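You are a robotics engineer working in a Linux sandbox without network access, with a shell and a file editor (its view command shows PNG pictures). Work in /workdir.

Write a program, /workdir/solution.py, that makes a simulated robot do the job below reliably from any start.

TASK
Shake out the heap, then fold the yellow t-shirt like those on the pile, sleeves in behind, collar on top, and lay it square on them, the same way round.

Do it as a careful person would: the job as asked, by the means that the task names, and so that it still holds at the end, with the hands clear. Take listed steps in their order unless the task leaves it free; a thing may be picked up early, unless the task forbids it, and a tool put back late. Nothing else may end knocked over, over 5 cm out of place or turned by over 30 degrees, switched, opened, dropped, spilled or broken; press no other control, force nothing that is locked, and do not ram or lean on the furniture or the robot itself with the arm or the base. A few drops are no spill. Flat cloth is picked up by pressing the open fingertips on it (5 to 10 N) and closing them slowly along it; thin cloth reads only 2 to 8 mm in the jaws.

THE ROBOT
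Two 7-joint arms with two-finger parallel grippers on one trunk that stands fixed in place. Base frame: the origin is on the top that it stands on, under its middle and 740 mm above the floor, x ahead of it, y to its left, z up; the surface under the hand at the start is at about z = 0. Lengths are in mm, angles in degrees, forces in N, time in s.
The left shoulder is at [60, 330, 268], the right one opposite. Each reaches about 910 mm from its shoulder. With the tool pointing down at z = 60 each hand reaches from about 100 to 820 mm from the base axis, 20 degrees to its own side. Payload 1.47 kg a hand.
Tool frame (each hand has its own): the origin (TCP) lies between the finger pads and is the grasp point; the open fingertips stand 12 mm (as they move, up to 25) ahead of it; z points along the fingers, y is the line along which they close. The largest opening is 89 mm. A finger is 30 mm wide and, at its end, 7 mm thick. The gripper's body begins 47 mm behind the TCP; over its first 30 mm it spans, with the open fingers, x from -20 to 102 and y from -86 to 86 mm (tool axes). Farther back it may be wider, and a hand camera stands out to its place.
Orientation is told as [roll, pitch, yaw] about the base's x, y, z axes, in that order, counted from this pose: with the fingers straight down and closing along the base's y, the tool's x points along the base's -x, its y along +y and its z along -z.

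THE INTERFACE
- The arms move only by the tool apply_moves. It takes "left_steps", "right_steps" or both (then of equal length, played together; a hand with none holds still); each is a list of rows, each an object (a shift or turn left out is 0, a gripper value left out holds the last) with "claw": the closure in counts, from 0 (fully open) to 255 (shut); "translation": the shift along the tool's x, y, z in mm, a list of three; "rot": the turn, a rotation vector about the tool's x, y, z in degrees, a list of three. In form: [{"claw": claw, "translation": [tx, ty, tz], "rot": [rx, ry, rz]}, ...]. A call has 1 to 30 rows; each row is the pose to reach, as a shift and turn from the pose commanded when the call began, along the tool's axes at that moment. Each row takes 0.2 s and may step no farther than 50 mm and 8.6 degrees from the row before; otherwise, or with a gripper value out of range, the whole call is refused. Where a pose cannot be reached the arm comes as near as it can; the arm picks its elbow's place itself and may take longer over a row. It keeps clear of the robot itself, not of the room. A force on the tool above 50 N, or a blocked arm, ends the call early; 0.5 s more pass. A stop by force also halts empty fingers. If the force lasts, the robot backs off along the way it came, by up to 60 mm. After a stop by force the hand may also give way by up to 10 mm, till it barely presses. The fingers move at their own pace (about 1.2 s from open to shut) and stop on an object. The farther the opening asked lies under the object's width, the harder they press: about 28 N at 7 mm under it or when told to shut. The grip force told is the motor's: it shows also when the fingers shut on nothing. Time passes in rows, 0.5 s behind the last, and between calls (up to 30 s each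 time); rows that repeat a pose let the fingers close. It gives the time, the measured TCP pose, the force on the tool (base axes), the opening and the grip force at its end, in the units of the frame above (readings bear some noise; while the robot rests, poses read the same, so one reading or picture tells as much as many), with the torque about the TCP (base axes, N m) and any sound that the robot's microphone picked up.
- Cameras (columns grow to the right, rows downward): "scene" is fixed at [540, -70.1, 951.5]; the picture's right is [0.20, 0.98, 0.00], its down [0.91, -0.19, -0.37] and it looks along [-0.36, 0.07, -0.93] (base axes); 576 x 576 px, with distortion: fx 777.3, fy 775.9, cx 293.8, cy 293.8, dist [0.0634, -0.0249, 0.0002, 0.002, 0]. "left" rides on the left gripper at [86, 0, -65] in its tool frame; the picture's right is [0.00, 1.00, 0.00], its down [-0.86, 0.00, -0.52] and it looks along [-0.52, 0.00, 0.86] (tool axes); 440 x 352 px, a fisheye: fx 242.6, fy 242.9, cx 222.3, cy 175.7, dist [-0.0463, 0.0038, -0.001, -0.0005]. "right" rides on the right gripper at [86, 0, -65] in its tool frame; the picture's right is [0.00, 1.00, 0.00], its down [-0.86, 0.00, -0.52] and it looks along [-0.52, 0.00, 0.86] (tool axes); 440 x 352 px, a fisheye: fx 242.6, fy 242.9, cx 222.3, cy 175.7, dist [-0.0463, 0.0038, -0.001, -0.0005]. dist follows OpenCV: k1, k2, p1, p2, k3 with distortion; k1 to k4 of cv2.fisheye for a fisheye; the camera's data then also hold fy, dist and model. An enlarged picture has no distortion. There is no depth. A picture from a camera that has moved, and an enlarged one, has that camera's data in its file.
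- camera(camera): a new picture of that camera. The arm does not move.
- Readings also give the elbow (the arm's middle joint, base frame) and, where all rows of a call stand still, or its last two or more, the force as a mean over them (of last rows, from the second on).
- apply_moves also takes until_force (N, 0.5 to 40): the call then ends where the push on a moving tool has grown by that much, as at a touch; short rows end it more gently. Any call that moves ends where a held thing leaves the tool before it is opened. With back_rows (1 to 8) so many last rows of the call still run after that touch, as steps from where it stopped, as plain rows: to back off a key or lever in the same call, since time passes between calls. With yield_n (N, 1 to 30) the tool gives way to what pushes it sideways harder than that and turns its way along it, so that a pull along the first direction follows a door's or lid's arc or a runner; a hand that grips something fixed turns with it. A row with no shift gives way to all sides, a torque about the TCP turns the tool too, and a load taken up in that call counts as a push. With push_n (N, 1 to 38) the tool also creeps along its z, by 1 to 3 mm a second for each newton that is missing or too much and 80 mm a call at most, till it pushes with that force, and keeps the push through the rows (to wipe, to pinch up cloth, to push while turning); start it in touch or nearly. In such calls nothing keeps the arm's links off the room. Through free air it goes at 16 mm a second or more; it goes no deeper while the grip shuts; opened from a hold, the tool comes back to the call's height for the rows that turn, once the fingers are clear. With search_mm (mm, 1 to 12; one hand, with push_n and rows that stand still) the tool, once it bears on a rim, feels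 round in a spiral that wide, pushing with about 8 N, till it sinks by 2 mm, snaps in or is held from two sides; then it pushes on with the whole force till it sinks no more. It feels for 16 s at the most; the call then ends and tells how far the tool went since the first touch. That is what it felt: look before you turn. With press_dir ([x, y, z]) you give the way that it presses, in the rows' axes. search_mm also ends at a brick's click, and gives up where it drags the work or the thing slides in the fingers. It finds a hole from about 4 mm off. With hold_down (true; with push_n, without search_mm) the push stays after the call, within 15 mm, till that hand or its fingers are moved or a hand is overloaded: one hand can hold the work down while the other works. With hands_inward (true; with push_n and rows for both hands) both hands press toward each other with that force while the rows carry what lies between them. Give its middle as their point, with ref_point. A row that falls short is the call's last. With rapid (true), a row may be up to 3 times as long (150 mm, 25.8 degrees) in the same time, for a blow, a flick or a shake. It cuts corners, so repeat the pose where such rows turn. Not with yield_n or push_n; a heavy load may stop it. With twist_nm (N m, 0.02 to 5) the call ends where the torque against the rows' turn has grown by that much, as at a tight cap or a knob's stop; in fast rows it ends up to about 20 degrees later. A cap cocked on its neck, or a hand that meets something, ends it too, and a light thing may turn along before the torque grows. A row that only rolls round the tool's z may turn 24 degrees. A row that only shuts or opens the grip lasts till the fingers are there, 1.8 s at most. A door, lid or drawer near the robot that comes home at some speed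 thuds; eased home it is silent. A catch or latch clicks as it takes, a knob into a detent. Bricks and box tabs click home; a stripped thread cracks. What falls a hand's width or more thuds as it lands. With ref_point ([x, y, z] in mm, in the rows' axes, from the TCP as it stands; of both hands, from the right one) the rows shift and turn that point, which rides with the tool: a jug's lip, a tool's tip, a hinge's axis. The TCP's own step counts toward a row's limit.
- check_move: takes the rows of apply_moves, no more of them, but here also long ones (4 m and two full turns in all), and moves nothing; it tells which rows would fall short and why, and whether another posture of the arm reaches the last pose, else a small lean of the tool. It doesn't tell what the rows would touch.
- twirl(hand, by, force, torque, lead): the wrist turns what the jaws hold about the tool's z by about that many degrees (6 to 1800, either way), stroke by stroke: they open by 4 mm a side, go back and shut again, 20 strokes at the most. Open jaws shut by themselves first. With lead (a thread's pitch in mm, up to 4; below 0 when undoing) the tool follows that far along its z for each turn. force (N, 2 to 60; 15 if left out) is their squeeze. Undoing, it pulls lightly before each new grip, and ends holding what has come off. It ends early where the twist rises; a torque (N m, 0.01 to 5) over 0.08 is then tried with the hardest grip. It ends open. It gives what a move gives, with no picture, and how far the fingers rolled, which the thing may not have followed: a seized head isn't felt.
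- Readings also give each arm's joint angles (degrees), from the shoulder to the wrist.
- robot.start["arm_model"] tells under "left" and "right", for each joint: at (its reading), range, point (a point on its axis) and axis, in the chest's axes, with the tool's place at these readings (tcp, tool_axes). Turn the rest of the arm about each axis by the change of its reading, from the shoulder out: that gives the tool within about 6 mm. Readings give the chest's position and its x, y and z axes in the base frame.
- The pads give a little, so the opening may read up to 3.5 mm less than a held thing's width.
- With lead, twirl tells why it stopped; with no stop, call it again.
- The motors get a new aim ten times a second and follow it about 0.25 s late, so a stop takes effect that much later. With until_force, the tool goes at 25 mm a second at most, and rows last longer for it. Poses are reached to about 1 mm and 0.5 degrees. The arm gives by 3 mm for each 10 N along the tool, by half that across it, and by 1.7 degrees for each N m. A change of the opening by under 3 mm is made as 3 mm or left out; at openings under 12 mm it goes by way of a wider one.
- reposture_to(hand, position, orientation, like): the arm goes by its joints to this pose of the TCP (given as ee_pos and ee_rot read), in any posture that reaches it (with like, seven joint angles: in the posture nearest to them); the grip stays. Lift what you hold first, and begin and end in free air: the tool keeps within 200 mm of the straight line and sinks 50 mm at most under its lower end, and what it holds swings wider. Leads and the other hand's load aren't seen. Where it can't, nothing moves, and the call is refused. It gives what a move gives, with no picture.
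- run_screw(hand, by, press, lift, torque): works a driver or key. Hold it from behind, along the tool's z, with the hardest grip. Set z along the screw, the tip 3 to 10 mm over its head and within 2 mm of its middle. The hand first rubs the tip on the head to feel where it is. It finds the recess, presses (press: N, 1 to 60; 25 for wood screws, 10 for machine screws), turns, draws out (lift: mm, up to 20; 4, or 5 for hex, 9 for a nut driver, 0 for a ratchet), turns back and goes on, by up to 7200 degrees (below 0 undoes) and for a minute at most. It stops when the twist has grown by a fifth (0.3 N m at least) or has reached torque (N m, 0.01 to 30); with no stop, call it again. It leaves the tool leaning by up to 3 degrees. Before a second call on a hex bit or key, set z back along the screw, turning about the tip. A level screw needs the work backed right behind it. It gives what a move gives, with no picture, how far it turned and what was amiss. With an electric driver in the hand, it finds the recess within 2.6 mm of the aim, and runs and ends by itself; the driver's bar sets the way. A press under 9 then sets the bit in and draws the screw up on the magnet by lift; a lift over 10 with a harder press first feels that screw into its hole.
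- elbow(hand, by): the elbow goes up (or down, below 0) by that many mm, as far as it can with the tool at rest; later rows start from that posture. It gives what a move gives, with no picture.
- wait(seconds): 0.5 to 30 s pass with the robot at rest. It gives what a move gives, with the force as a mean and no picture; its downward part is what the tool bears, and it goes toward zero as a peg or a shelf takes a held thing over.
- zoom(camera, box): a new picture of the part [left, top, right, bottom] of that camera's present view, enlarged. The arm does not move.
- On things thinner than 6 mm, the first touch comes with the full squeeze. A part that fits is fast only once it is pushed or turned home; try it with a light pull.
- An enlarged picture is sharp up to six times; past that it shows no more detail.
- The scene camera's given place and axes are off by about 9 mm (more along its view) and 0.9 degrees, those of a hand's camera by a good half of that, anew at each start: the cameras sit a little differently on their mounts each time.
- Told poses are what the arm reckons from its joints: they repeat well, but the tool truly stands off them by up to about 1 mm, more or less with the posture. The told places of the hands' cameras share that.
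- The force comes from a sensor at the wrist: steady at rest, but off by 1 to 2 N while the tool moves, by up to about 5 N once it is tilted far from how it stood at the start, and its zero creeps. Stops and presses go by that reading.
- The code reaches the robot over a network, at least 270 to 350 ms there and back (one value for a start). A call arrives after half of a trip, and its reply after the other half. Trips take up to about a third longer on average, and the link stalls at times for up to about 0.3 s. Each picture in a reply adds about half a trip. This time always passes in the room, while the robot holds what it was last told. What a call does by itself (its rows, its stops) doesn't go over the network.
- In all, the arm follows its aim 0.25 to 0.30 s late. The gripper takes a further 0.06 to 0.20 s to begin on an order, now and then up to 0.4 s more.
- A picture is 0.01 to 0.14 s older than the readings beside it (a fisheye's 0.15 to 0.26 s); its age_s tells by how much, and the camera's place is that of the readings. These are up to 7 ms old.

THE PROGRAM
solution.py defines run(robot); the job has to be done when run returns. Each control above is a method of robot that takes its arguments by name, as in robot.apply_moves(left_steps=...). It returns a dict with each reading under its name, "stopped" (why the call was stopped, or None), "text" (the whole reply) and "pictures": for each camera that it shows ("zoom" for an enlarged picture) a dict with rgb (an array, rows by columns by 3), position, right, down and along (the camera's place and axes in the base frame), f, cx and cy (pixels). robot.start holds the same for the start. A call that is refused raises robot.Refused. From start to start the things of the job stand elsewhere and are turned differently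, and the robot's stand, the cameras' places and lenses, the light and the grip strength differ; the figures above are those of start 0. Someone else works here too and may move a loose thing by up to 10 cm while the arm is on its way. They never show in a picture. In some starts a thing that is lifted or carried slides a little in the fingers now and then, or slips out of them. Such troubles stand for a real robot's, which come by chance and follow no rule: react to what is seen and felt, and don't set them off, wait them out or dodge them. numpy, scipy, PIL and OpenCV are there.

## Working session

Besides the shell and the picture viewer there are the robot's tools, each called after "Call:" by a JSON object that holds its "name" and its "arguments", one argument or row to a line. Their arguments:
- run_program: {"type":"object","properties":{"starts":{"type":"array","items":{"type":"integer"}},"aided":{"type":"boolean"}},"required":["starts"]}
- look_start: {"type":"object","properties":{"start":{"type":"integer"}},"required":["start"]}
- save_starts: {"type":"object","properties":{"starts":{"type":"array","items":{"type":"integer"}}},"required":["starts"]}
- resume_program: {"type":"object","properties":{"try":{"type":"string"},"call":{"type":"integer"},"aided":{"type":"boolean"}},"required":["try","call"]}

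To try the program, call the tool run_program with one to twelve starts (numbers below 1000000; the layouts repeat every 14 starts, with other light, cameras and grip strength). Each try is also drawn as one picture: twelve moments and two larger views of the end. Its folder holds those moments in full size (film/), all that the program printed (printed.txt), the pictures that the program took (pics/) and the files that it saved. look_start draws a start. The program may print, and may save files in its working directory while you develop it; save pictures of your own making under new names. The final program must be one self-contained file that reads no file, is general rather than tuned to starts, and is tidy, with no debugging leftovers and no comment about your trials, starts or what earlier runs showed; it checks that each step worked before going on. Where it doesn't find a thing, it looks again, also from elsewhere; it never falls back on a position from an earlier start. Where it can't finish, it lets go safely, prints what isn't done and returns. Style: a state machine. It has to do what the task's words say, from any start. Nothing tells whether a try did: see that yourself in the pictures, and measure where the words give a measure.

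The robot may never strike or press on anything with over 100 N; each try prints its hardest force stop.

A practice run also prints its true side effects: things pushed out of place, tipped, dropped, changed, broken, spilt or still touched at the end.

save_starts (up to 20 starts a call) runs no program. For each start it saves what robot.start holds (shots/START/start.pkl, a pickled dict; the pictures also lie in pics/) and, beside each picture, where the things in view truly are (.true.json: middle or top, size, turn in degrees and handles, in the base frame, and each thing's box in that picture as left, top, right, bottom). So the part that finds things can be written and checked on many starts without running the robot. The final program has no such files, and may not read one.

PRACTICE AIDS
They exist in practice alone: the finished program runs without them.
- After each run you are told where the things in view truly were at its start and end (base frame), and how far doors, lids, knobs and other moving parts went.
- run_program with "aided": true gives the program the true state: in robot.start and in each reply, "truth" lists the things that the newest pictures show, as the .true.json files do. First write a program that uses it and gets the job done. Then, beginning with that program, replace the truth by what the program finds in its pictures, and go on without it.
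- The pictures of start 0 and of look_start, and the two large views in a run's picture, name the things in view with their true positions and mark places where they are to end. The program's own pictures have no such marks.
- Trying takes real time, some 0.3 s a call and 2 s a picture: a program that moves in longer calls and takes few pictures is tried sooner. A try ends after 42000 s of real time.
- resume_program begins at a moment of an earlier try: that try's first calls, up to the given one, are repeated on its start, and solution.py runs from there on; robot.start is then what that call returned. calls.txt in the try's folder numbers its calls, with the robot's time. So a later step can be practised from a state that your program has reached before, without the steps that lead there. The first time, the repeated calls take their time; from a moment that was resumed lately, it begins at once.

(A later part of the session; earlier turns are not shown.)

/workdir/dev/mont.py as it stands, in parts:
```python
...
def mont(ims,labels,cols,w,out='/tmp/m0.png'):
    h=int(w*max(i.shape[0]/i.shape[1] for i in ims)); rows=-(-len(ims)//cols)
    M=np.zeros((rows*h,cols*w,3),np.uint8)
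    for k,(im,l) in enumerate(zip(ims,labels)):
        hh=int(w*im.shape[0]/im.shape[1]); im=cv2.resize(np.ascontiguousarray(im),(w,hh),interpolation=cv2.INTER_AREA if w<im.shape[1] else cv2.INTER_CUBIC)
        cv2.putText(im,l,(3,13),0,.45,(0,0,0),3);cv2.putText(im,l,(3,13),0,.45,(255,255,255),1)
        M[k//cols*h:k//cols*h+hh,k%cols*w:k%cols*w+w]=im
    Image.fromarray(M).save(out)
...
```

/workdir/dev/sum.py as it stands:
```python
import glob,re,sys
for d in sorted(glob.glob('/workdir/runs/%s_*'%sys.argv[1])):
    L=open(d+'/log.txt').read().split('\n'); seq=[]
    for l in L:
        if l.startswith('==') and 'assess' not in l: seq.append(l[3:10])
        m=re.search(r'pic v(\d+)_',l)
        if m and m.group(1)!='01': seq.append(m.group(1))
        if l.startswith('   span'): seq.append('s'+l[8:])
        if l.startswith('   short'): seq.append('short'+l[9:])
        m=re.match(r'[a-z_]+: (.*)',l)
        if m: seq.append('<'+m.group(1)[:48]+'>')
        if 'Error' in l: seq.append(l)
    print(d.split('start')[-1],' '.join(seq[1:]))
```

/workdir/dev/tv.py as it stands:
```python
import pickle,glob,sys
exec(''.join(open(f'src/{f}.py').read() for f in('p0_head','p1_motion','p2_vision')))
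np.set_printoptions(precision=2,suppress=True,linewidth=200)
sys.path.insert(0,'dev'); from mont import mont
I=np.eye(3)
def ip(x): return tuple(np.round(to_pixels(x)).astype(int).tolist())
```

```bash
cd /workdir; python3 dev/sum.py 020; grep -H insp runs/020*/log.txt | grep -v '==\|pic' | cut -c6-200
```

```text
140 02 spread 03 shake_o s344 04 take_ed shake_o s330 05 take_ed shake_o s356 06 take_ed shake_o s323 take_sl 07 08 09 10 lay_and s400 <the right hand holds no cloth> let_go 11 spread 12 shake_o s382 13 take_ed shake_o s316 take_sl 14 15 16 17 18 19 <stopped in row 14 (right hand): the force on the> let_go 20
141 02 spread 03 shake_o s435 04 take_ed shake_o s221 05 take_ed shake_o s395 06 take_ed shake_o s531 07 take_ed shake_o s322 take_sl 08 lay_and s395 09 turn_ov lay_and s403 10 fold_fa 11 fold_in <stopped in row 12 (left hand): the arm was block> let_go 12 take_ed shake_o s189 13
143 02 spread 03 shake_o s346 04 take_ed shake_o s311 05 take_ed shake_o s387 06 take_ed shake_o s319 take_sl 07 lay_and s389 08 turn_ov lay_and s406 09 turn_ov lay_and s409 10 fold_fa 11 fold_in 12 carry 13 14 short20 inspect 15
144 02 spread 03 shake_o s342 04 take_ed shake_o s324 take_sl 05 lay_and s385 06 turn_ov lay_and s397 07 turn_ov lay_and s397 08 fold_fa 09 fold_in 10 carry 11 12 short20 inspect 13
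145 02 spread 03 shake_o s337 04 take_ed shake_o s322 05 take_ed shake_o s369 06 take_ed shake_o s309 take_sl 07 lay_and s398 08 take_ed shake_o s223 09 take_ed shake_o s301 10 take_ed shake_o s375 11 spread 12 shake_o s575 13
146 02 spread 03 shake_o s356 04 take_ed shake_o s338 05 take_ed shake_o s361 06 take_ed shake_o s326 take_sl 07 lay_and s400 08 turn_ov lay_and s405 09 turn_ov lay_and s405 10 fold_fa 11 fold_in <stopped in row 28 (left hand): the arm was block> let_go 12 take_ed shake_o s182 13
147 02 spread 03 shake_o s436 04 take_ed shake_o s367 05 take_ed shake_o s319 take_sl 06 07 lay_and s402 08 turn_ov lay_and s410 09 fold_fa 10 fold_in <stopped in row 12 (left hand): the arm was block> let_go 11 take_ed shake_o s199 12 take_ed shake_o s495 13
148 02 spread 03 shake_o s427 04 take_ed shake_o s375 05 take_ed shake_o s329 take_sl 06 07 08 lay_and s412 09 turn_ov lay_and s413 10 fold_fa 11 fold_in 12 carry 13 14 short20 inspect 15
150 02 spread 03 shake_o s376 04 take_ed shake_o s374 05 take_ed shake_o s325 take_sl 06 lay_and s413 07 turn_ov lay_and s406 08 turn_ov lay_and s409 09 fold_fa 10 fold_in <[148.2, 250.0, 60.1]> <[-35.4, -12.0, -171.9]> <[0.2, 1.0, 0.6]> <[-0.17, 0.01, 0.03]> <40.0> <0.1> <[41.9, 357.1, 564.0]> <stopped in row 28 (left hand): the arm was block> let_go 11 take_ed shake_o s194 12 take_ed shake_o s473 13
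151 02 spread 03 shake_o s341 04 take_ed shake_o s332 05 take_ed shake_o s375 06 take_ed shake_o s319 take_sl 07 lay_and s389 08 take_ed shake_o s226 09 take_ed shake_o s324 10 take_ed shake_o s371 11 spread 12 shake_o s408 13
152 02 spread 03 shake_o s345 04 take_ed shake_o s312 take_sl 05 lay_and s397 06 turn_ov lay_and s396 07 turn_ov lay_and s405 08 fold_fa 09 fold_in <stopped in row 13 (left hand): the arm was block> let_go 10 take_ed shake_o s189 11 take_ed shake_o s482 12 take_ed shake_o s393 13
153 02 spread 03 shake_o s365 04 take_ed shake_o s318 05 take_ed shake_o s365 06 take_ed shake_o s326 take_sl 07 lay_and s388 08 turn_ov lay_and s400 09 turn_ov lay_and s398 10 turn_ov lay_and s394 11 turn_ov lay_and s402 12
020_start143/log.txt:   insp size 245 239 rough 5 fill 0.89 print 1850 edges fold -2 collar -3 sides -15 8 ang -1.7 red 3 spread
020_start144/log.txt:   insp size 238 200 rough 4 fill 0.91 print 1906 edges fold -1 collar 1 sides 12 -1 ang 1.6 red 3 None
020_start148/log.txt:   insp size 241 232 rough 5 fill 0.85 print 1750 edges fold -4 collar -4 sides 2 18 ang 1.5 red 167 spread
```

```bash
cd /workdir; for d in runs/020_*; do echo $d; grep -E '^== (lay_and|turn|fold|take_e|carry|let_go)|cross|!!' $d/log.txt | cut -c1-150 | awk '/^==/{printf "%s ",substr($2,1,6); next}{print}'; echo; done; cat dev/views.py
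```

```text
runs/020_start140
take_e take_e take_e lay_an let_go take_e    !! move stopped in row 14 (right hand): the force on the tool passed its limit at 53 N (the readings are from after the stop); the commanded pose i
let_go 
runs/020_start141
take_e take_e take_e take_e lay_an    cross w 268 302 len 468 hemskew 0.8 taper 4.7 rough 4/2/1 beyond 67 ang -3.1 near 130 collar 81 line 160 errs [0, 0]
turn_o lay_an    cross w 297 296 len 487 hemskew 0.2 taper 0.2 rough 4/3/1 beyond 93 ang 3.5 near 134 collar 106 line 160 errs [3, 4]
fold_f    cross w 213 197 len 485 hemskew 2.0 taper 2.3 rough 5/3/3 beyond 4 ang 5.1 near 136 collar 109 line 160 errs [3, 4]
fold_i    !! move stopped in row 12 (left hand): the arm was blocked (arm near the robot's body); the commanded pose is now the measured one left own 5 (22,1
let_go    cross w 215 217 len 248 hemskew 1.6 taper 0.7 rough 1/3/2 beyond 2 ang 5.6 near 133 collar 88 line 160 errs [3, 4]
take_e 
runs/020_start143
take_e take_e take_e lay_an    cross w 283 293 len 475 hemskew 1.7 taper 1.4 rough 6/1/1 beyond 89 ang 0.4 near 135 collar 89 line 160 errs [0, 0]
turn_o lay_an    cross w 300 289 len 485 hemskew 0.8 taper 1.6 rough 13/1/1 beyond 97 ang 3.7 near 146 collar 103 line 160 errs [-1, 5]
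turn_o lay_an    cross w 290 289 len 487 hemskew 0.4 taper 0.2 rough 5/1/1 beyond 99 ang 4.2 near 135 collar 104 line 160 errs [-2, 4]
fold_f    cross w 207 198 len 487 hemskew 0.1 taper 1.3 rough 7/5/5 beyond 6 ang 5.0 near 139 collar 104 line 160 errs [-2, 4]
fold_i carry 
runs/020_start144
take_e lay_an    cross w 272 291 len 468 hemskew 0.2 taper 2.7 rough 5/2/1 beyond 79 ang -1.0 near 133 collar 85 line 160 errs [0, 0]
turn_o lay_an    cross w 291 288 len 482 hemskew 0.0 taper 0.4 rough 7/1/1 beyond 98 ang 3.3 near 145 collar 108 line 160 errs [0, 2]
turn_o lay_an    cross w 297 279 len 485 hemskew 1.8 taper 2.5 rough 5/1/1 beyond 94 ang 7.2 near 137 collar 100 line 160 errs [-4, 6]
fold_f    cross w 197 187 len 481 hemskew 1.7 taper 1.5 rough 6/2/5 beyond 3 ang 6.7 near 141 collar 99 line 160 errs [-4, 6]
fold_i carry 
runs/020_start145
take_e take_e take_e lay_an    cross w 234 317 len 454 hemskew 15.2 taper 12.0 rough 7/19/10 beyond 67 ang -11.3 near 129 collar 100 line 160 errs [0, 0]
take_e take_e take_e 
runs/020_start146
take_e take_e take_e lay_an    cross w 269 285 len 475 hemskew 1.1 taper 2.3 rough 6/2/2 beyond 82 ang 0.7 near 134 collar 83 line 160 errs [0, 0]
turn_o lay_an    cross w 287 280 len 485 hemskew 1.7 taper 0.9 rough 6/1/1 beyond 96 ang 4.3 near 141 collar 93 line 160 errs [-2, 1]
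turn_o lay_an    cross w 291 283 len 484 hemskew 0.3 taper 1.0 rough 4/2/1 beyond 94 ang 5.2 near 140 collar 98 line 160 errs [-3, 4]
fold_f    cross w 206 194 len 485 hemskew 1.1 taper 1.7 rough 5/4/5 beyond 4 ang 5.0 near 142 collar 98 line 160 errs [-3, 4]
fold_i    !! move stopped in row 28 (left hand): the arm was blocked (arm near the robot's body); the commanded pose is now the measured one left own 6 (22,1
let_go    cross w 201 210 len 248 hemskew 1.1 taper 3.1 rough 5/1/3 beyond 2 ang 3.2 near 138 collar 89 line 160 errs [-3, 4]
take_e 
runs/020_start147
take_e take_e lay_an    cross w 264 279 len 469 hemskew 2.6 taper 2.1 rough 10/2/1 beyond 91 ang -3.0 near 102 collar 83 line 130 errs [0, 0]
turn_o lay_an    cross w 295 290 len 486 hemskew 0.5 taper 0.7 rough 4/1/1 beyond 78 ang 2.1 near 107 collar 106 line 130 errs [1, 4]
fold_f    cross w 213 201 len 484 hemskew 1.7 taper 1.7 rough 4/2/3 beyond 2 ang 2.7 near 111 collar 104 line 130 errs [1, 4]
fold_i    !! move stopped in row 12 (left hand): the arm was blocked (arm near the robot's body); the commanded pose is now the measured one left own 0 (22,1
let_go    cross w 212 208 len 261 hemskew 3.5 taper 1.0 rough 3/1/2 beyond 3 ang 0.5 near 101 collar 107 line 130 errs [1, 4]
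take_e take_e 
runs/020_start148
take_e take_e lay_an    cross w 269 291 len 469 hemskew 1.7 taper 3.3 rough 4/2/1 beyond 82 ang -3.9 near 103 collar 90 line 129 errs [0, 0]
turn_o lay_an    cross w 295 289 len 488 hemskew 0.9 taper 0.9 rough 4/2/1 beyond 90 ang 2.9 near 104 collar 105 line 129 errs [0, 3]
fold_f    cross w 208 194 len 486 hemskew 2.8 taper 2.0 rough 4/3/2 beyond 2 ang 3.8 near 106 collar 104 line 129 errs [0, 3]
fold_i carry 
runs/020_start150
take_e take_e lay_an    cross w 269 305 len 480 hemskew 0.6 taper 5.0 rough 6/1/1 beyond 86 ang -2.3 near 140 collar 100 line 160 errs [0, 0]
turn_o lay_an    cross w 301 298 len 487 hemskew 0.4 taper 0.5 rough 7/1/1 beyond 98 ang 4.1 near 140 collar 109 line 160 errs [3, 5]
turn_o lay_an    cross w 290 284 len 489 hemskew 1.0 taper 0.8 rough 5/1/1 beyond 100 ang 3.5 near 139 collar 101 line 160 errs [0, 5]
fold_f    cross w 214 194 len 490 hemskew 1.6 taper 2.7 rough 6/3/6 beyond 4 ang 4.2 near 141 collar 100 line 160 errs [0, 5]
fold_i    !! move stopped in row 28 (left hand): the arm was blocked (arm near the robot's body); the commanded pose is now the measured one left own -4 (22,
let_go    cross w 221 217 len 257 hemskew 4.5 taper 1.2 rough 2/2/4 beyond 2 ang 2.2 near 127 collar 100 line 160 errs [0, 5]
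take_e take_e 
runs/020_start151
take_e take_e take_e lay_an    cross w 90 414 len 471 hemskew 1.8 taper 49.8 rough 10/65/63 beyond 40 ang -47.6 near 98 collar inf line 130 errs [0, 0]
take_e take_e take_e 
runs/020_start152
take_e lay_an    cross w 257 283 len 474 hemskew 0.7 taper 3.6 rough 4/2/1 beyond 83 ang -1.3 near 129 collar 85 line 160 errs [0, 0]
turn_o lay_an    cross w 288 285 len 486 hemskew 1.2 taper 0.4 rough 7/2/1 beyond 96 ang 3.2 near 140 collar 100 line 160 errs [0, 2]
turn_o lay_an    cross w 291 291 len 487 hemskew 0.3 taper 0.1 rough 11/1/1 beyond 97 ang 2.2 near 140 collar 109 line 160 errs [4, 5]
fold_f    cross w 217 202 len 487 hemskew 3.9 taper 2.0 rough 11/2/4 beyond 2 ang 3.5 near 142 collar 110 line 160 errs [4, 5]
fold_i    !! move stopped in row 13 (left hand): the arm was blocked (arm near the robot's body); the commanded pose is now the measured one left own 7 (22,1
let_go    cross w 225 216 len 253 hemskew 4.2 taper 2.9 rough 2/2/6 beyond 2 ang 1.6 near 122 collar 103 line 160 errs [4, 5]
take_e take_e take_e 
runs/020_start153
take_e take_e take_e lay_an    cross w 277 291 len 470 hemskew 0.0 taper 2.0 rough 5/2/1 beyond 74 ang -0.8 near 130 collar 79 line 160 errs [0, 0]
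turn_o lay_an    cross w 284 312 len 482 hemskew 0.8 taper 3.9 rough 4/1/1 beyond 67 ang -3.5 near 148 collar 127 line 160 errs [11, -3]
turn_o lay_an    cross w 294 278 len 486 hemskew 0.3 taper 2.2 rough 6/1/1 beyond 91 ang 6.3 near 134 collar 91 line 160 errs [5, -1]
turn_o lay_an    cross w 291 283 len 486 hemskew 0.2 taper 1.1 rough 8/1/1 beyond 97 ang 4.1 near 135 collar 100 line 160 errs [1, -1]
turn_o lay_an    cross w 289 287 len 485 hemskew 0.9 taper 0.2 rough 5/1/1 beyond 97 ang 2.6 near 135 collar 107 line 160 errs [0, -1]

"python3 dev/views.py COLS W files... : top-down maps of saved views"
exec(open('/workdir/dev/tv.py').read())
def topview(f,h=None,box=(560,20,330,-400)):
    d=pickle.load(open(f,'rb')); h=h or (50 if 'inspect' in f else 4)
    v=View(d['pic'],d['frame'],h); im=v.rgb.copy()
    T=d['truth'].get('yellow t-shirt')
    if T:
        for k,c in enumerate(T['own_corners']): cv2.circle(im,ip((d['frame']@c)[:2]),4,[(255,0,0),(255,0,255),(0,255,255),(0,0,255)][k],-1)
        cv2.circle(im,ip((d['frame']@T['neck'])[:2]),4,(255,255,255),-1)
    a=ip((box[0],box[2])); b=ip((box[1],box[3])); return im[a[1]:b[1],a[0]:b[0]]
if __name__=='__main__':
    fs=sys.argv[3:]
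    mont([topview(f) for f in fs],[f.split('start')[-1].replace('.pkl','') for f in fs],int(sys.argv[1]),int(sys.argv[2]))
```

```bash
cd /workdir; for s in 141 146 147 150 152 143 144 148; do echo == $s; grep -A12 '== fold_in_half' runs/020_start$s/log.txt | grep -v '^==' | head -9 | cut -c1-700 | grep -vE 'pic|zoom'; done
```

```text
== 141
   ?? best left own -7 (20,1) leg 14 L[135, 267, 50, -14, 23, 5] R[295, 287, 50, -18, 2, 365]
   ?? best left own -7 (21,1) leg 14 L[135, 267, 50, -14, 23, 185] R[295, 287, 50, -18, 2, 365]
   grips {'l': ([175.0, -184.0], 185), 'r': ([336.0, -175.0], 185)} 
   #90 t=322.8 [5341] apply l [177, -184, 29] F[0, 0, 5] o3.5 r [344, -170, 31] F[-2, -1, 9] o3.2  
      plan worst -2 now 30 elbow err 2 7 lean [ -0.  -0. 185.] [-16.  -1. 185.]
   #91 t=328.0 [5488] apply l [143, 129, 183] F[0, 0, 0] o3.5 r [304, 151, 188] F[0, 0, 0] o3.2  
   #92 t=331.2 [5578] apply l [138, 236, 63] F[0, 0, 1] o40.8 r [299, 272, 70] F[0, 0, 1] o40.0 stopped in row 12 (left hand): the arm was blocked (arm near the robot's body); the commanded pose is now the  
   !! move stopped in row 12 (left hand): the arm was blocked (arm near the robot's body); the commanded pose is now the measured one left own 5 (22,1) leg 7 L[134, 269, 129, -26, 61, 185] R[295, 289, 129, -21, 8, 185] of 7 {'left': array([134.9, 247.1,  40.2, -14.6,  31.4, 185. ]), 'right': array([293.4, 267.5,  42.4, -21. ,  -2.5, 185.4])} [array([ 62. , -18.8,  -5.2, 167.6,  -6. ,  65.8,  67.4]), array([ 43.4,  63.8,  39.5,  55.1, -17. ,  80. ,  65.8])]
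      plan worst 2 now 13 elbow err 101 59 lean [-15.  31. 185.] [-21.  -3. 185.]
== 146
   ?? best left own -3 (20,1) leg 14 L[142, 269, 50, -15, 20, 5] R[296, 279, 50, -19, 1, 365]
   ?? best between -13 (1,16) leg 12 L[298, 253, 34, -5, -22, 185] R[144, 243, 34, -5, 2, 365]
   grips {'l': ([182.0, -191.0], 185), 'r': ([335.0, -175.0], 185)} 
   #91 t=307.1 [4805] apply l [184, -190, 29] F[1, -2, 6] o3.7 r [348, -170, 31] F[0, -2, 13] o3.2  
      plan worst -2 now 25 elbow err 7 7 lean [ -0.  -0. 185.] [-16.  -1. 185.]
   #92 t=313.8 [4995] apply l [145, 240, 64] F[0, 1, 1] o40.5 r [304, 264, 64] F[0, 0, 0] o40.0 stopped in row 28 (left hand): the arm was blocked (arm near the robot's body); the commanded pose is now the  
   !! move stopped in row 28 (left hand): the arm was blocked (arm near the robot's body); the commanded pose is now the measured one left own 6 (22,1) leg 7 L[142, 271, 129, -26, 42, 185] R[295, 281, 129, -29, 7, 185] of 7 {'left': array([142. , 249.5,  40.5, -15.6,  29.4, 185.1]), 'right': array([298.8, 257.9,  37.2, -21.6,  -3.6, 185. ])} [array([ 58.4, -20.6,  -5.1, 168.5,  -6.2,  65.3,  64.3]), array([47.4, 61.8, 29. , 54.6, -7.7, 80.5, 61.5])]
      plan worst 4 now 14 elbow err 14 37 lean [-16.  29. 185.] [-22.  -4. 185.]
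fold_in_half: stopped in row 28 (left hand): the arm was blocked (arm near the robot's body); the commanded pose is now the measured one
== 147
   ?? best left own -3 (22,0) leg 14 L[121, 265, 50, -21, 35, 183] R[282, 277, 50, -21, -1, 183]
   ?? best left own -5 (22,0) leg 14 L[121, 265, 50, -21, 27, 183] R[282, 277, 50, -21, -1, 363]
   grips {'l': ([143.0, -187.0], 183), 'r': ([304.0, -184.0], 183)} 
   #80 t=264.5 [4008] apply l [146, -190, 30] F[0, -1, 4] o6.0 r [315, -184, 31] F[0, -2, 10] o3.6  
      plan worst 5 now 29 elbow err 1 8 lean [ -8.  -0. 183.] [-20.  -1. 183.]
   #81 t=269.6 [4195] apply l [128, 126, 183] F[0, 0, 0] o4.7 r [292, 137, 186] F[0, 0, 0] o3.6  
   #82 t=272.9 [4303] apply l [128, 229, 61] F[0, 0, 0] o40.8 r [290, 255, 64] F[0, 0, 0] o40.8 stopped in row 12 (left hand): the arm was blocked (arm near the robot's body); the commanded pose is now the  
   !! move stopped in row 12 (left hand): the arm was blocked (arm near the robot's body); the commanded pose is now the measured one left own 0 (22,1) leg 7 L[121, 267, 129, -31, 57, 183] R[282, 279, 129, -30, 6, 183] of 7 {'left': array([122.9, 242.2,  38.3, -13.8,  33.8, 182.4]), 'right': array([284.5, 251.6,  37.1, -15.7,  -6.1, 182.6])} [array([ 54.8, -16. ,   7.9, 166.4,  -1.6,  65.9,  65.4]), array([ 45.2,  57.8,  34.2,  63.8, -16.8,  76.6,  71. ])]
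      plan worst -2 now 13 elbow err 79 30 lean [-14.  34. 182.] [-16.  -6. 183.]
== 150
   ?? best left own -27 (18,1) leg 14 L[142, 287, 50, -13, 15, 4] R[303, 303, 50, -17, 5, 184]
   ?? best left own -27 (18,1) leg 14 L[142, 287, 50, -13, 15, 4] R[303, 303, 50, -17, 5, 364]
   ?? best left own -6 (22,0) leg 14 L[142, 287, 50, -15, 30, 4] R[303, 303, 50, -18, 4, 184]
   ?? best left own -6 (22,0) leg 14 L[142, 287, 50, -15, 30, 184] R[303, 303, 50, -18, 4, 184]
   grips {'l': ([176.0, -171.0], 184), 'r': ([337.0, -164.0], 184)} 
   #83 t=293.2 [4643] apply l [175, -172, 30] F[0, 0, 6] o4.1 r [345, -160, 30] F[-1, -2, 9] o3.2  
      plan worst 11 now 24 elbow err 3 4 lean [  4.   0. 184.] [-12.  -1. 184.]
   #84 t=299.8 [4848] apply l [148, 250, 60] F[0, 1, 1] o40.0 r [312, 280, 66] F[0, 0, 0] o40.0 stopped in row 28 (left hand): the arm was blocked (arm near the robot's body); the commanded pose is now the  SHORT time_s: 299.8
left_ee_pos: [148.2, 250.0, 60.1]
== 152
   grips {'l': ([176.0, -174.0], 183), 'r': ([341.0, -175.0], 183)} 
   #74 t=248.3 [4112] apply l [178, -174, 29] F[0, -1, 5] o3.2 r [350, -171, 31] F[0, -2, 9] o4.0  
      plan worst 14 now 24 elbow err 3 5 lean [ -0.  -0. 183.] [-12.  -1. 183.]
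   #75 t=253.5 [4273] apply l [155, 141, 182] F[0, 0, 0] o3.2 r [321, 158, 189] F[0, 0, 0] o3.6  
   #76 t=256.8 [4374] apply l [153, 254, 68] F[0, 1, 1] o40.0 r [319, 283, 69] F[0, 1, 1] o40.3 stopped in row 13 (left hand): the arm was blocked (arm near the robot's body); the commanded pose is now the  
   !! move stopped in row 13 (left hand): the arm was blocked (arm near the robot's body); the commanded pose is now the measured one left own 7 (22,1) leg 7 L[148, 276, 129, -27, 30, 183] R[313, 297, 129, -27, 11, 183] of 7 {'left': array([149.1, 259.3,  42.5, -16.6,  17.7, 183.4]), 'right': array([314.1, 279.5,  42.1, -19. ,   2.1, 183.2])} [array([ 51.5, -36.2, -11.8, 175.4,  -8.9,  64.8,  53.1]), array([ 42.1,  62.7,  38.4,  57.3, -16.3,  74.1,  65.8])]
      plan worst 3 now 11 elbow err 41 24 lean [-17.  18. 183.] [-19.   2. 183.]
fold_in_half: stopped in row 13 (left hand): the arm was blocked (arm near the robot's body); the commanded pose is now the measured one
   #77 t=260.0 [4456] apply l [154, 248, 161] F[0, 0, 0] o40.0 r [323, 280, 163] F[0, 0, 1] o40.3  
== 143
   ?? best left joint -18 (4,182) leg 14 L[139, 285, 50, -12, 17, 185] R[293, 299, 50, -18, 4, 185]
   ?? best left own -23 (18,1) leg 14 L[139, 285, 50, -12, 17, 5] R[293, 299, 50, -18, 4, 185]
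   ?? best left own -9 (22,0) leg 14 L[139, 285, 50, -13, 32, 5] R[293, 299, 50, -19, 3, 185]
   ?? best left own -9 (22,0) leg 14 L[139, 285, 50, -13, 32, 5] R[293, 299, 50, -19, 3, 365]
   ?? best left own -6 (22,1) leg 15 L[138, 287, 129, -23, 46, 5] R[293, 301, 129, -28, 10, 365]
   ?? best left own -6 (22,1) leg 15 L[138, 287, 129, -23, 46, 185] R[293, 301, 129, -28, 10, 185]
   grips {'l': ([179.0, -174.0], 185), 'r': ([333.0, -161.0], 185)} 
   #90 t=323.4 [5394] apply l [182, -174, 29] F[0, -1, 6] o4.0 r [343, -158, 31] F[0, -1, 10] o3.2  
      plan worst 1 now 24 elbow err 2 7 lean [ -0.  -0. 185.] [-16.  -1. 185.]
== 144
   ?? best left own -3 (20,1) leg 12 L[135, 262, 34, -11, 23, 7] R[280, 275, 34, -19, -1, 187]
   ?? best left own -3 (20,1) leg 12 L[135, 262, 34, -11, 23, 7] R[280, 275, 34, -19, -1, 367]
   ?? best left own -13 (22,0) leg 14 L[132, 288, 50, -21, 32, 187] R[277, 301, 50, -27, 2, 187]
   ?? best left own -13 (22,0) leg 14 L[132, 288, 50, -21, 32, 7] R[277, 301, 50, -27, 2, 367]
   ?? best left own -9 (22,0) leg 14 L[132, 288, 50, -31, 55, 187] R[277, 301, 50, -29, 9, 187]
   ?? best left own -9 (22,0) leg 14 L[132, 288, 50, -31, 55, 7] R[277, 301, 50, -29, 9, 187]
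   grips {'l': ([186.0, -168.0], 187), 'r': ([329.0, -147.0], 187)} 
   #73 t=260.2 [4149] apply l [187, -170, 30] F[0, -2, 5] o3.6 r [338, -144, 31] F[-2, -2, 12] o3.6  
      plan worst -2 now 20 elbow err 2 7 lean [  4.   0. 187.] [-16.  -2. 187.]
== 148
   ?? best left own -9 (22,0) leg 14 L[111, 264, 50, -17, 38, 184] R[267, 282, 50, -20, -1, 184]
   ?? best padded 19 (12,13) leg 0 L[287, -162, 177, -8, -8, 183] R[198, -240, 155, -1, -11, 327]
   ?? best left own -6 (22,0) leg 14 L[111, 264, 50, -26, 53, 184] R[267, 282, 50, -21, -2, 184]
   ?? best between -3 (0,20) leg 12 L[269, 256, 34, -10, -14, 184] R[113, 238, 34, -23, 9, 364]
   ?? best left own -6 (22,1) leg 15 L[111, 266, 129, -27, 60, 184] R[267, 284, 129, -22, 6, 184]
   ?? best left own -7 (22,0) leg 14 L[111, 264, 50, -19, 52, 4] R[267, 282, 50, -22, 5, 364]
   grips {'l': ([141.0, -186.0], 184), 'r': ([298.0, -184.0], 184)} 
   #82 t=265.1 [4162] apply l [147, -188, 30] F[0, -1, 6] o3.6 r [311, -184, 31] F[0, -3, 12] o4.4  
      plan worst 4 now 27 elbow err 2 7 lean [ -8.  -1. 184.] [-20.  -1. 184.]
```

```bash
cd /workdir; cat dev/insp.py; python3 dev/insp.py runs/020*/v*inspect.pkl; tail -22 runs/020_start140/log.txt | cut -c1-420
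```

```text
"python3 dev/insp.py files : inspect numbers and top-down maps"
import sys,pickle
exec(open('/workdir/solution.py').read()); sys.path.insert(0,'/workdir/dev'); from mont import mont
ims=[]
for f in sys.argv[1:]:
    d=pickle.load(open(f,'rb')); m=d['mem']; v=View(d['pic'],d['frame'],52); s=v.shirt(); pile=Shape(m['pile'][:,None]); T=d['truth'].get('yellow t-shirt'); P=d['truth'].get('folded red t-shirt')
    print(f[5:17],insp(s,v,pile,m['collar_way'],m['length'],m['width']),'top',T and T['top_z']); im=v.rgb.copy(); ip=lambda x:tuple(np.round(to_pixels(x)).astype(int).tolist())
    if P:
        c=(d['frame']@P['centre'])[:2]; w=(d['frame']@np.r_[heading(P['yaw']),0])[:2]
        cv2.polylines(im,[np.array([ip(c+a*107.5*w+b*122*leftward(w)) for a,b in((1,1),(1,-1),(-1,-1),(-1,1))])],True,(255,255,255),1)
    if T:
        for k,c in enumerate(T['own_corners']): cv2.circle(im,ip((d['frame']@c)[:2]),2,[(255,0,0),(255,0,255),(0,255,255),(0,0,255)][k],-1)
        cv2.circle(im,ip((d['frame']@T['neck'])[:2]),2,(255,255,255),-1)
    x,y=ip(pile.centre); ims.append(im[y-115:y+115,x-105:x+105])
mont(ims,[f[5:17] for f in sys.argv[1:]],min(6,len(ims)),330)
020_start143 size 245 239 rough 5 fill 0.89 print 1850 edges fold -2 collar -3 sides -15 8 ang -1.7 red 3 top 81.0
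020_start144 size 238 200 rough 4 fill 0.91 print 1906 edges fold -1 collar 1 sides 12 -1 ang 1.6 red 3 top 81.0
020_start148 size 241 232 rough 5 fill 0.85 print 1750 edges fold -4 collar -4 sides 2 18 ang 1.5 red 167 top 85.0
   #116 pic v19_take_sleeve ([[481, -143, 126], [264, 62, 11], [149, 77, 1], [393, -140, 1]], [324.0, 55.0, 2.0], 0.35, 157.0)
   #117 t=318.9 [5972] apply l [349, -40, 241] F[0, 0, 1] o42.4 r [455, -154, 166] F[0, 0, 0] o2.9  
   #118 t=325.1 [6091] apply l [395, -115, 31] F[2, 0, 12] o4.0 r [454, -154, 165] F[-1, 0, -4] o2.9  
      plan worst 12 now 32 elbow err 10 1 lean [  1. -28. -89.] [ -8.   0. 180.]
   #119 t=328.7 [6182] apply l [365, 119, 335] F[-2, -1, 0] o0.0 r [415, -60, 327] F[1, 0, 0] o2.3 stopped in row 14 (right hand): the force on the tool passed its limit at 53 N (the readings are from after th 
   !! move stopped in row 14 (right hand): the force on the tool passed its limit at 53 N (the readings are from after the stop); the commanded pose is now the measured one right miss 30 (0,0) leg 3 L[347, -2, 440, -3, 7, 1] R[347, -332, 440, 8, 0, 105] of 3 {'left': array([ 341.8, -174.8,  309.7,   -0.8,   -2.3,  -51.2]), 'right': array([ 248.3, -335.6,  301.3,   -5.5,    2. ,  114.9])} [array([  11.1,  -24.3,   18.
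      plan worst 10 now 22 elbow err 78 72 lean [ -1.  -2. -51.] [ -6.   2. 115.]
take_sleeve: stopped in row 14 (right hand): the force on the tool passed its limit at 53 N (the readings are from after the stop); the commanded pose is now the measured one
== let_go
   #120 t=335.6 [6290] apply l [207, 494, 356] F[0, 0, 0] o0.0 r [414, -59, 327] F[0, 0, 0] o2.3  
      plan worst 30 now 22 elbow err 2 0 lean [ -3.  -0. 180.] [ -6.   2. 115.]
   #121 t=340.4 [6365] apply l [207, 494, 356] F[0, -1, 0] o0.0 r [220, -10, 105] F[0, 1, 0] o2.3  
      plan worst 19 now 17 elbow err 0 3 lean [ -3.  -0. 180.] [ -8.  -8. 115.]
   #122 t=342.6 [6401] apply l [207, 494, 356] F[0, 0, 0] o0.0 r [228, -8, 198] F[0, 0, 0] o40.4  
      plan worst 17 now 28 elbow err 1 3 lean [ -3.  -0. 180.] [-24.   0. 115.]
== assess
   #123 t=346.7 [6417] apply l [268, 41, 465] F[0, 0, 0] o88.8 r [642, -112, 357] F[0, 0, 0] o88.8  
      plan worst 20 now 24 elbow err 4 1 lean [ -9.   8. 180.] [  9.  -0. 180.]
   #124 t=350.1 [6420] repos l [268, 41, 466] F[-1, 0, 0] o88.8 r [642, -112, 357] F[0, 0, 0] o88.8  
   #125 pic v20_assess ([[247, -23, 70], [319, 37, 27], [274, 115, 1], [228, 16, 1]], [324.0, 111.0, 17.0], 0.15, 115.0)
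   shape 0 28836 [ 228.5 -139.1] [232.5 160.4] fill 0.77 print 4 [0.35, 0.36, 0.37, 0.38]
Not done: dev time limit.
```

View /tmp/m0.png

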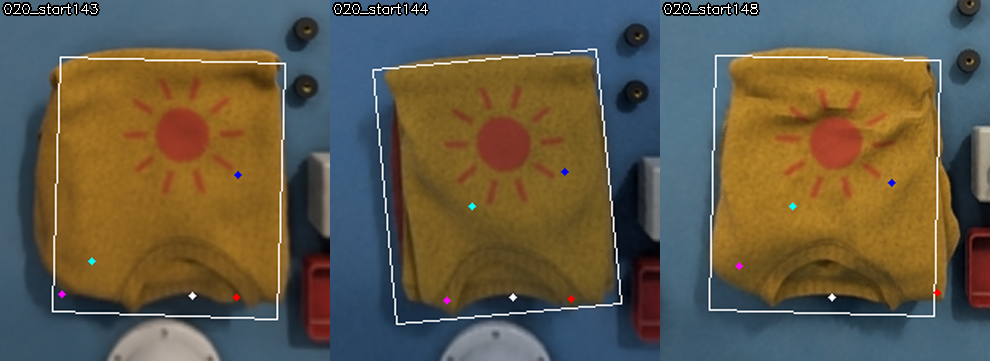

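View /workdir/runs/020_start144/film.png

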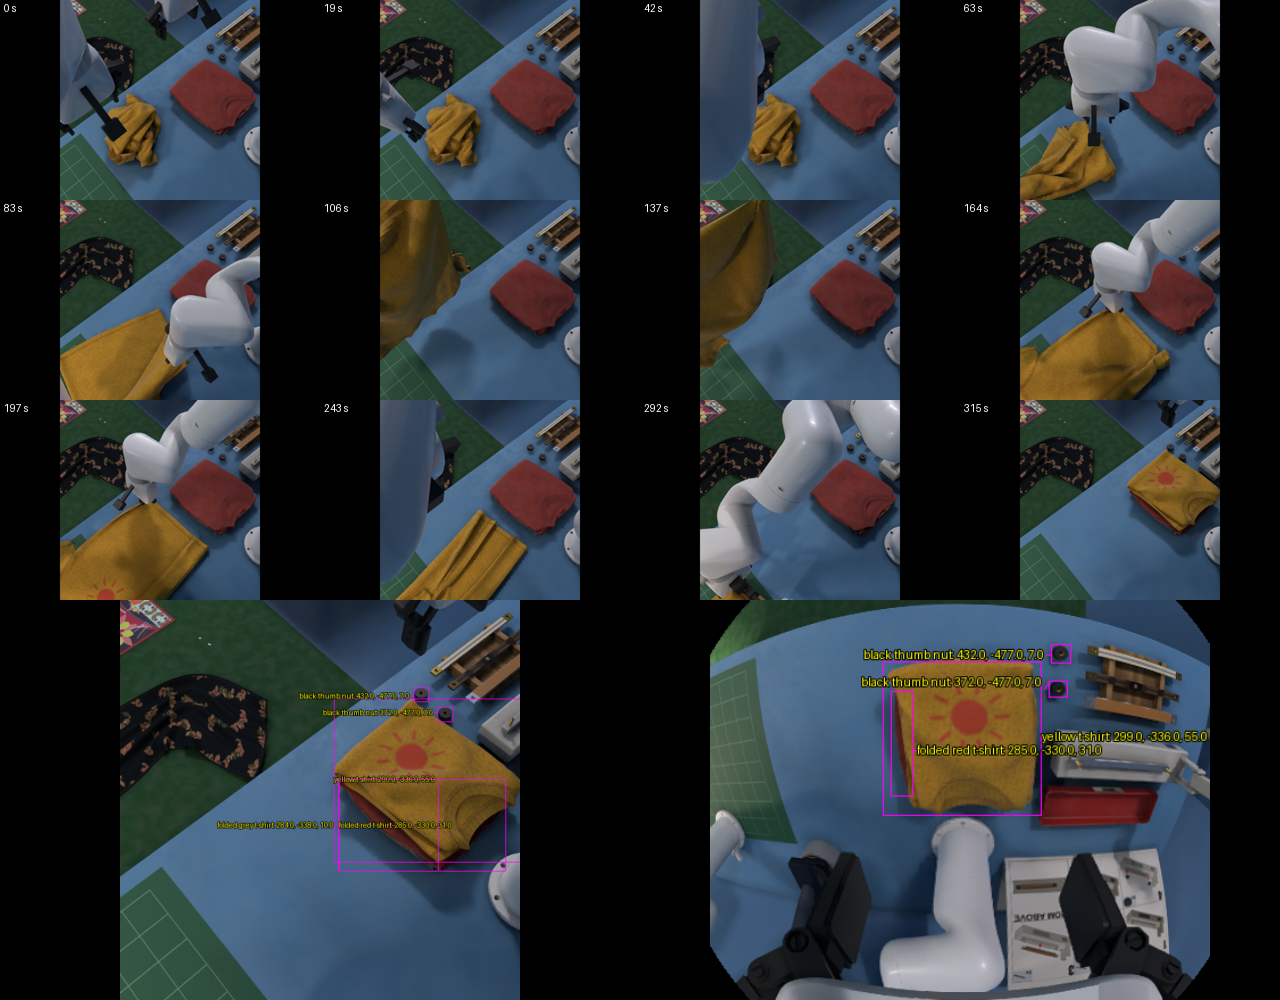

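```bash
cd /workdir; cat dev/snaps.py; ls runs/020_start143/*.jpg runs/020_start144/*.jpg runs/020_start148/*.jpg; for r in 016_start128 016_start135 018_start135 019_start135 020_start143 020_start144 020_start148; do echo == $r; sed -n '/== carry/,$p' runs/$r/log.txt | grep -E 'grips|apply|own|pic' | tail -12 | cut -c1-170; done; python3 - <<'E'
import sys,glob,cv2; sys.path.insert(0,'/workdir/dev'); from mont import mont
fs=[f for s in (143,144,148) for f in sorted(glob.glob(f'/workdir/runs/020_start{s}/snap*.jpg'))]
mont([cv2.imread(f)[...,::-1].copy() for f in fs],[f[-26:] for f in fs],4,400)
E
```

```text
"python3 dev/snaps.py RUNDIR : snaps + inspect view + end views"
import sys,glob,cv2,pickle,numpy as np
rows=[]
for d in sys.argv[1:]:
    ims=[cv2.resize(cv2.imread(f),(480,480)) for f in sorted(glob.glob(d+'/snap*'))[-int(__import__('os').environ.get('K',6)):]]
    for f in sorted(glob.glob(d+'/v*inspect.pkl'))[-1:]:
        p=pickle.load(open(f,'rb')); print(d[-12:],{k:v for k,v in p['truth']['yellow t-shirt'].items() if k in('corners','top_z','neck','own_corners')},p['truth'].get('folded red t-shirt',{}).get('centre'))
        ims.append(cv2.resize(p['pic']['rgb'][100:340,100:340,::-1],(480,480),interpolation=cv2.INTER_CUBIC))
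    rows.append(np.hstack(ims))
w=max(r.shape[1] for r in rows); cv2.imwrite('/tmp/m1.png',np.vstack([np.pad(r,((0,0),(0,w-r.shape[1]),(0,0))) for r in rows]))
runs/020_start143/snap101_carry.jpg
runs/020_start143/snap103_carry.jpg
runs/020_start143/snap105_carry.jpg
runs/020_start144/snap083_carry.jpg
runs/020_start144/snap085_carry.jpg
runs/020_start144/snap087_carry.jpg
runs/020_start148/snap091_carry.jpg
runs/020_start148/snap093_carry.jpg
runs/020_start148/snap095_carry.jpg
== 016_start128
   #78 t=264.8 [3592] apply l [470, 374, 355] F[0, 0, 0] o88.9 r [326, -432, 365] F[0, 0, 0] o88.5  
   #79 pic v11_carry ([[264, 257, 7], [195, 259, 15], [200, 183, 5], [277, 154, 22]], [225.0, 261.0, 2.0], 0.26, 44.0)
   #80 t=268.5 [3596] apply l [288, 12, 467] F[0, 0, 0] o88.9 r [478, -366, 355] F[0, 0, 0] o88.5  
   #81 pic v12_carry ([[264, 257, 7], [195, 259, 15], [200, 183, 5], [277, 154, 22]], [225.0, 261.0, 2.0], 0.26, 44.0)
   grips {'l': ([160.0, 65.0], 180), 'r': ([317.0, 65.0], 180)} 
   #82 t=276.9 [3713] apply l [159, 60, 32] F[1, -3, 14] o7.4 r [321, 70, 31] F[-1, -3, 13] o7.0  
   #84 t=282.6 [3914] apply l [236, -52, 315] F[0, 0, 0] o7.0 r [332, -174, 314] F[0, 0, 0] o6.6  
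   #86 t=287.9 [4068] apply l [254, -347, 316] F[0, -1, 0] o6.6 r [260, -512, 315] F[0, 1, 0] o6.6  
   #88 t=294.2 [4246] apply l [398, -343, 178] F[0, -1, 1] o41.0 r [404, -511, 176] F[0, 0, 0] o40.2  
   #89 t=299.7 [4250] apply l [470, 373, 354] F[0, 0, 0] o41.0 r [326, -433, 365] F[0, 0, 0] o88.9  
   #90 pic v13_inspect ([[192, -475, 46], [200, -362, 43], [224, -397, 68], [266, -477, 50]], [161.0, -435.0, 39.0], 0.26, 85.0)
== 016_start135
   #80 t=267.4 [3451] apply l [470, 375, 356] F[0, 0, 0] o88.4 r [325, -433, 365] F[0, 0, 0] o88.9  
   #81 pic v11_carry ([[253, 234, 12], [172, 233, 16], [167, 169, 4], [275, 165, 21]], [223.0, 249.0, 2.0], 0.26, 40.0)
   #82 t=271.8 [3455] apply l [287, 13, 467] F[0, 0, 0] o88.4 r [477, -366, 355] F[0, 0, 0] o88.9  
   #83 pic v12_carry ([[253, 234, 12], [172, 233, 16], [167, 169, 4], [275, 165, 21]], [223.0, 249.0, 2.0], 0.26, 40.0)
   grips {'l': ([155.0, 45.0], 183), 'r': ([314.0, 53.0], 183)} 
   #84 t=280.5 [3557] apply l [156, 42, 31] F[1, -1, 14] o7.3 r [314, 58, 32] F[-1, -3, 14] o7.9  
   #86 t=286.9 [3795] apply l [225, -62, 322] F[0, 0, -1] o6.8 r [328, -182, 322] F[0, 0, -1] o7.7  
   #88 t=292.2 [3960] apply l [246, -347, 324] F[0, -2, -1] o6.8 r [258, -513, 322] F[0, 2, 0] o7.3  
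   #90 t=299.5 [4164] apply l [398, -337, 179] F[0, -1, -1] o40.7 r [409, -507, 176] F[0, 0, 0] o40.5  
   #91 t=305.1 [4169] apply l [470, 374, 356] F[0, 0, 0] o40.7 r [324, -432, 365] F[0, 0, 0] o88.9  
   #92 pic v13_inspect ([[199, -514, 46], [208, -377, 46], [227, -383, 69], [249, -495, 51]], [158.0, -442.0, 40.0], 0.28, 83.0)
== 018_start135
   #4 pic v02_carry ([[253, 234, 12], [172, 233, 16], [167, 169, 4], [275, 165, 21]], [223.0, 249.0, 2.0], 0.26, 40.0)
   #5 t=272.6 [7] apply l [287, 12, 467] F[0, 0, -1] o88.4 r [479, -365, 354] F[0, 0, 0] o88.9  
   #6 pic v03_carry ([[253, 234, 12], [172, 233, 16], [167, 169, 4], [275, 165, 21]], [223.0, 249.0, 2.0], 0.26, 40.0)
   grips {'l': ([154.0, 30.0], 183), 'r': ([314.0, 39.0], 183)} 
   #7 t=280.8 [54] apply l [155, 27, 32] F[2, -3, 14] o7.7 r [316, 45, 32] F[0, -2, 14] o6.8  
   #8 t=286.1 [126] apply l [232, -70, 336] F[0, 0, -1] o4.8 r [332, -193, 336] F[0, 1, 0] o5.5  
   #9 t=290.9 [251] apply l [252, -346, 338] F[0, -2, -1] o4.4 r [265, -514, 336] F[0, 2, 0] o5.5  
   #10 t=296.9 [338] apply l [417, -336, 179] F[0, -1, -1] o40.5 r [430, -508, 176] F[0, 0, 0] o40.5  
   #11 t=302.4 [341] apply l [471, 374, 355] F[0, 0, 0] o40.5 r [324, -432, 365] F[0, 0, 0] o88.9  
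   #12 pic v04_inspect ([[206, -510, 45], [220, -313, 44], [230, -375, 67], [249, -492, 49]], [161.0, -448.0, 42.0], 0.31, 74.0)
   #13 t=306.2 [344] apply l [471, 375, 355] F[0, 0, 0] o40.5 r [483, -747, 351] F[0, 0, 0] o88.9  
   #14 t=311.0 [347] apply l [312, -156, 136] F[0, 0, -1] o40.5 r [483, -747, 351] F[0, 0, 0] o88.9  
== 019_start135
      own [[347, -185, 98], [247, -48, 107], [242, -94, 139], [333, -172, 141]] [289.0, -148.0, 70.0]
   #15 t=293.4 [238] apply l [278, -196, 338] F[0, -1, -1] o4.8 r [287, -338, 337] F[0, 1, 0] o4.4  
      own [[292, -350, 95], [303, -178, 108], [269, -213, 139], [291, -333, 138]] [267.0, -286.0, 71.0]
   #17 t=297.0 [274] apply l [254, -359, 338] F[0, -2, -1] o4.8 r [263, -500, 336] F[0, 1, 0] o4.4  
      own [[278, -532, 96], [280, -348, 110], [240, -376, 143], [270, -512, 135]] [245.0, -447.0, 74.0]
   #19 t=300.4 [309] apply l [254, -359, 339] F[0, -2, -1] o4.8 r [263, -500, 336] F[0, 1, 0] o4.4  
      own [[277, -533, 96], [279, -349, 110], [239, -377, 143], [269, -513, 135]] [244.0, -448.0, 73.0]
   #21 t=306.7 [379] apply l [419, -352, 178] F[0, -1, -1] o40.7 r [428, -496, 176] F[0, 0, 0] o40.5  
   #22 t=312.1 [383] apply l [470, 374, 355] F[0, 0, -1] o40.7 r [325, -433, 364] F[0, 0, 0] o88.9  
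   #23 pic v04_inspect ([[200, -543, 46], [222, -341, 52], [220, -372, 56], [224, -515, 49]], [160.0, -450.0, 42.0], 0.3, 78.0)
   #24 t=315.9 [386] apply l [470, 374, 355] F[0, 0, 0] o40.7 r [483, -748, 351] F[0, 0, -1] o88.9  
   #25 t=320.4 [389] apply l [304, -151, 137] F[0, 0, -1] o40.7 r [483, -747, 351] F[0, 0, 0] o88.9  
== 020_start143
   #98 t=349.7 [5753] apply l [288, 32, 467] F[0, 0, 0] o88.7 r [479, -346, 355] F[0, 0, 0] o88.4  
   #99 pic v14_carry ([[258, 318, 4], [176, 306, 7], [184, 195, 5], [282, 169, 21]], [223.0, 281.0, 2.0], 0.28, 38.0)
   grips {'l': ([157.0, 83.0], 184), 'r': ([294.0, 93.0], 184)} 
   #100 t=357.5 [5858] apply l [156, 80, 33] F[0, -2, 14] o3.6 r [298, 99, 33] F[-1, -3, 10] o7.6  
      own [[257, 315, 2], [174, 300, 6], [182, 191, 5], [283, 168, 21]] [220.0, 277.0, 2.0]
   #102 t=363.4 [6029] apply l [233, 7, 337] F[0, 1, 0] o3.2 r [331, -93, 338] F[0, 0, 0] o6.5  
      own [[339, -75, 84], [249, 55, 83], [239, -12, 132], [340, -77, 207]] [289.0, -66.0, 90.0]
   #104 t=368.9 [6156] apply l [255, -259, 336] F[0, 0, 0] o2.9 r [262, -404, 336] F[0, 1, 0] o5.9  
      own [[267, -395, 81], [297, -230, 81], [245, -274, 130], [267, -400, 203]] [240.0, -354.0, 90.0]
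   #106 t=376.0 [6297] apply l [420, -252, 178] F[0, 1, 0] o40.9 r [423, -398, 176] F[0, 0, 0] o40.0  
   #107 t=380.3 [6300] apply l [472, 394, 356] F[0, 1, 0] o40.9 r [327, -331, 366] F[0, 1, 0] o88.4  
   #108 pic v15_inspect ([[177, -399, 48], [178, -233, 26], [210, -261, 56], [294, -399, 49]], [178.0, -357.0, 45.0], 0.31, 81.0)
== 020_start144
   #80 t=282.5 [4822] apply l [288, 32, 466] F[0, 0, 0] o88.8 r [478, -346, 355] F[-1, 0, 0] o88.8  
   #81 pic v12_carry ([[252, 312, 4], [147, 305, 11], [196, 194, 5], [272, 171, 21]], [213.0, 286.0, 2.0], 0.27, 38.0)
   grips {'l': ([150.0, 95.0], 186), 'r': ([291.0, 108.0], 186)} 
   #82 t=291.2 [5103] apply l [149, 92, 33] F[0, 2, 20] o8.8 r [294, 116, 33] F[0, -2, 12] o7.1  
      own [[236, 313, 4], [130, 293, 12], [190, 189, 5], [268, 174, 20]] [199.0, 283.0, 2.0]
   #84 t=297.1 [5367] apply l [240, 4, 317] F[0, -1, -1] o7.6 r [342, -98, 316] F[0, 0, 0] o6.3  
      own [[340, -87, 68], [279, 10, 83], [259, -48, 181], [342, -89, 197]] [279.0, -65.0, 82.0]
   #86 t=303.1 [5580] apply l [255, -259, 317] F[0, -1, 0] o7.6 r [276, -406, 317] F[0, 0, 0] o6.3  
      own [[276, -386, 69], [285, -276, 83], [238, -312, 181], [277, -395, 197]] [244.0, -338.0, 82.0]
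   #88 t=309.8 [5776] apply l [402, -238, 178] F[0, -1, 0] o40.3 r [419, -385, 176] F[0, -1, 0] o40.3  
   #89 t=314.1 [5780] apply l [470, 394, 355] F[-1, 0, 0] o40.3 r [331, -328, 365] F[0, 0, 0] o88.8  
   #90 pic v13_inspect ([[179, -403, 46], [176, -284, 45], [267, -307, 71], [300, -395, 50]], [180.0, -347.0, 46.0], 0.26, 81.0)
== 020_start148
   #88 t=286.8 [4420] apply l [234, 11, 467] F[0, 0, 0] o88.7 r [425, -368, 355] F[0, 0, 0] o88.7  
   #89 pic v14_carry ([[215, 277, 3], [145, 281, 6], [160, 175, 5], [245, 144, 22]], [200.0, 262.0, 2.0], 0.26, 53.0)
   grips {'l': ([128.0, 72.0], 180), 'r': ([268.0, 73.0], 180)} 
   #90 t=295.0 [4580] apply l [123, 68, 32] F[1, -2, 12] o7.1 r [274, 74, 33] F[-1, -3, 15] o7.7  
      own [[218, 275, 3], [148, 277, 7], [162, 173, 5], [249, 144, 22]] [202.0, 260.0, 2.0]
   #92 t=302.2 [4863] apply l [190, -125, 322] F[0, 0, 0] o6.0 r [272, -250, 321] F[0, 0, 0] o6.8  
      own [[272, -246, 68], [215, -119, 73], [201, -173, 167], [267, -236, 198]] [223.0, -210.0, 78.0]
   #94 t=308.3 [5045] apply l [170, -496, 321] F[0, -1, -1] o5.6 r [176, -655, 322] F[0, 1, 0] o6.5  
      own [[182, -675, 71], [202, -504, 86], [158, -548, 174], [191, -651, 194]] [155.0, -590.0, 85.0]
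   #96 t=315.6 [5263] apply l [319, -491, 172] F[0, 0, 0] o40.8 r [330, -655, 178] F[0, 0, 0] o40.5  
   #97 t=322.0 [5268] apply l [418, 372, 354] F[0, 0, 0] o40.8 r [241, -584, 366] F[0, 0, 0] o88.4  
   #98 pic v15_inspect ([[96, -692, 47], [121, -503, 45], [178, -553, 71], [202, -648, 51]], [91.0, -592.0, 43.0], 0.28, 85.0)
```

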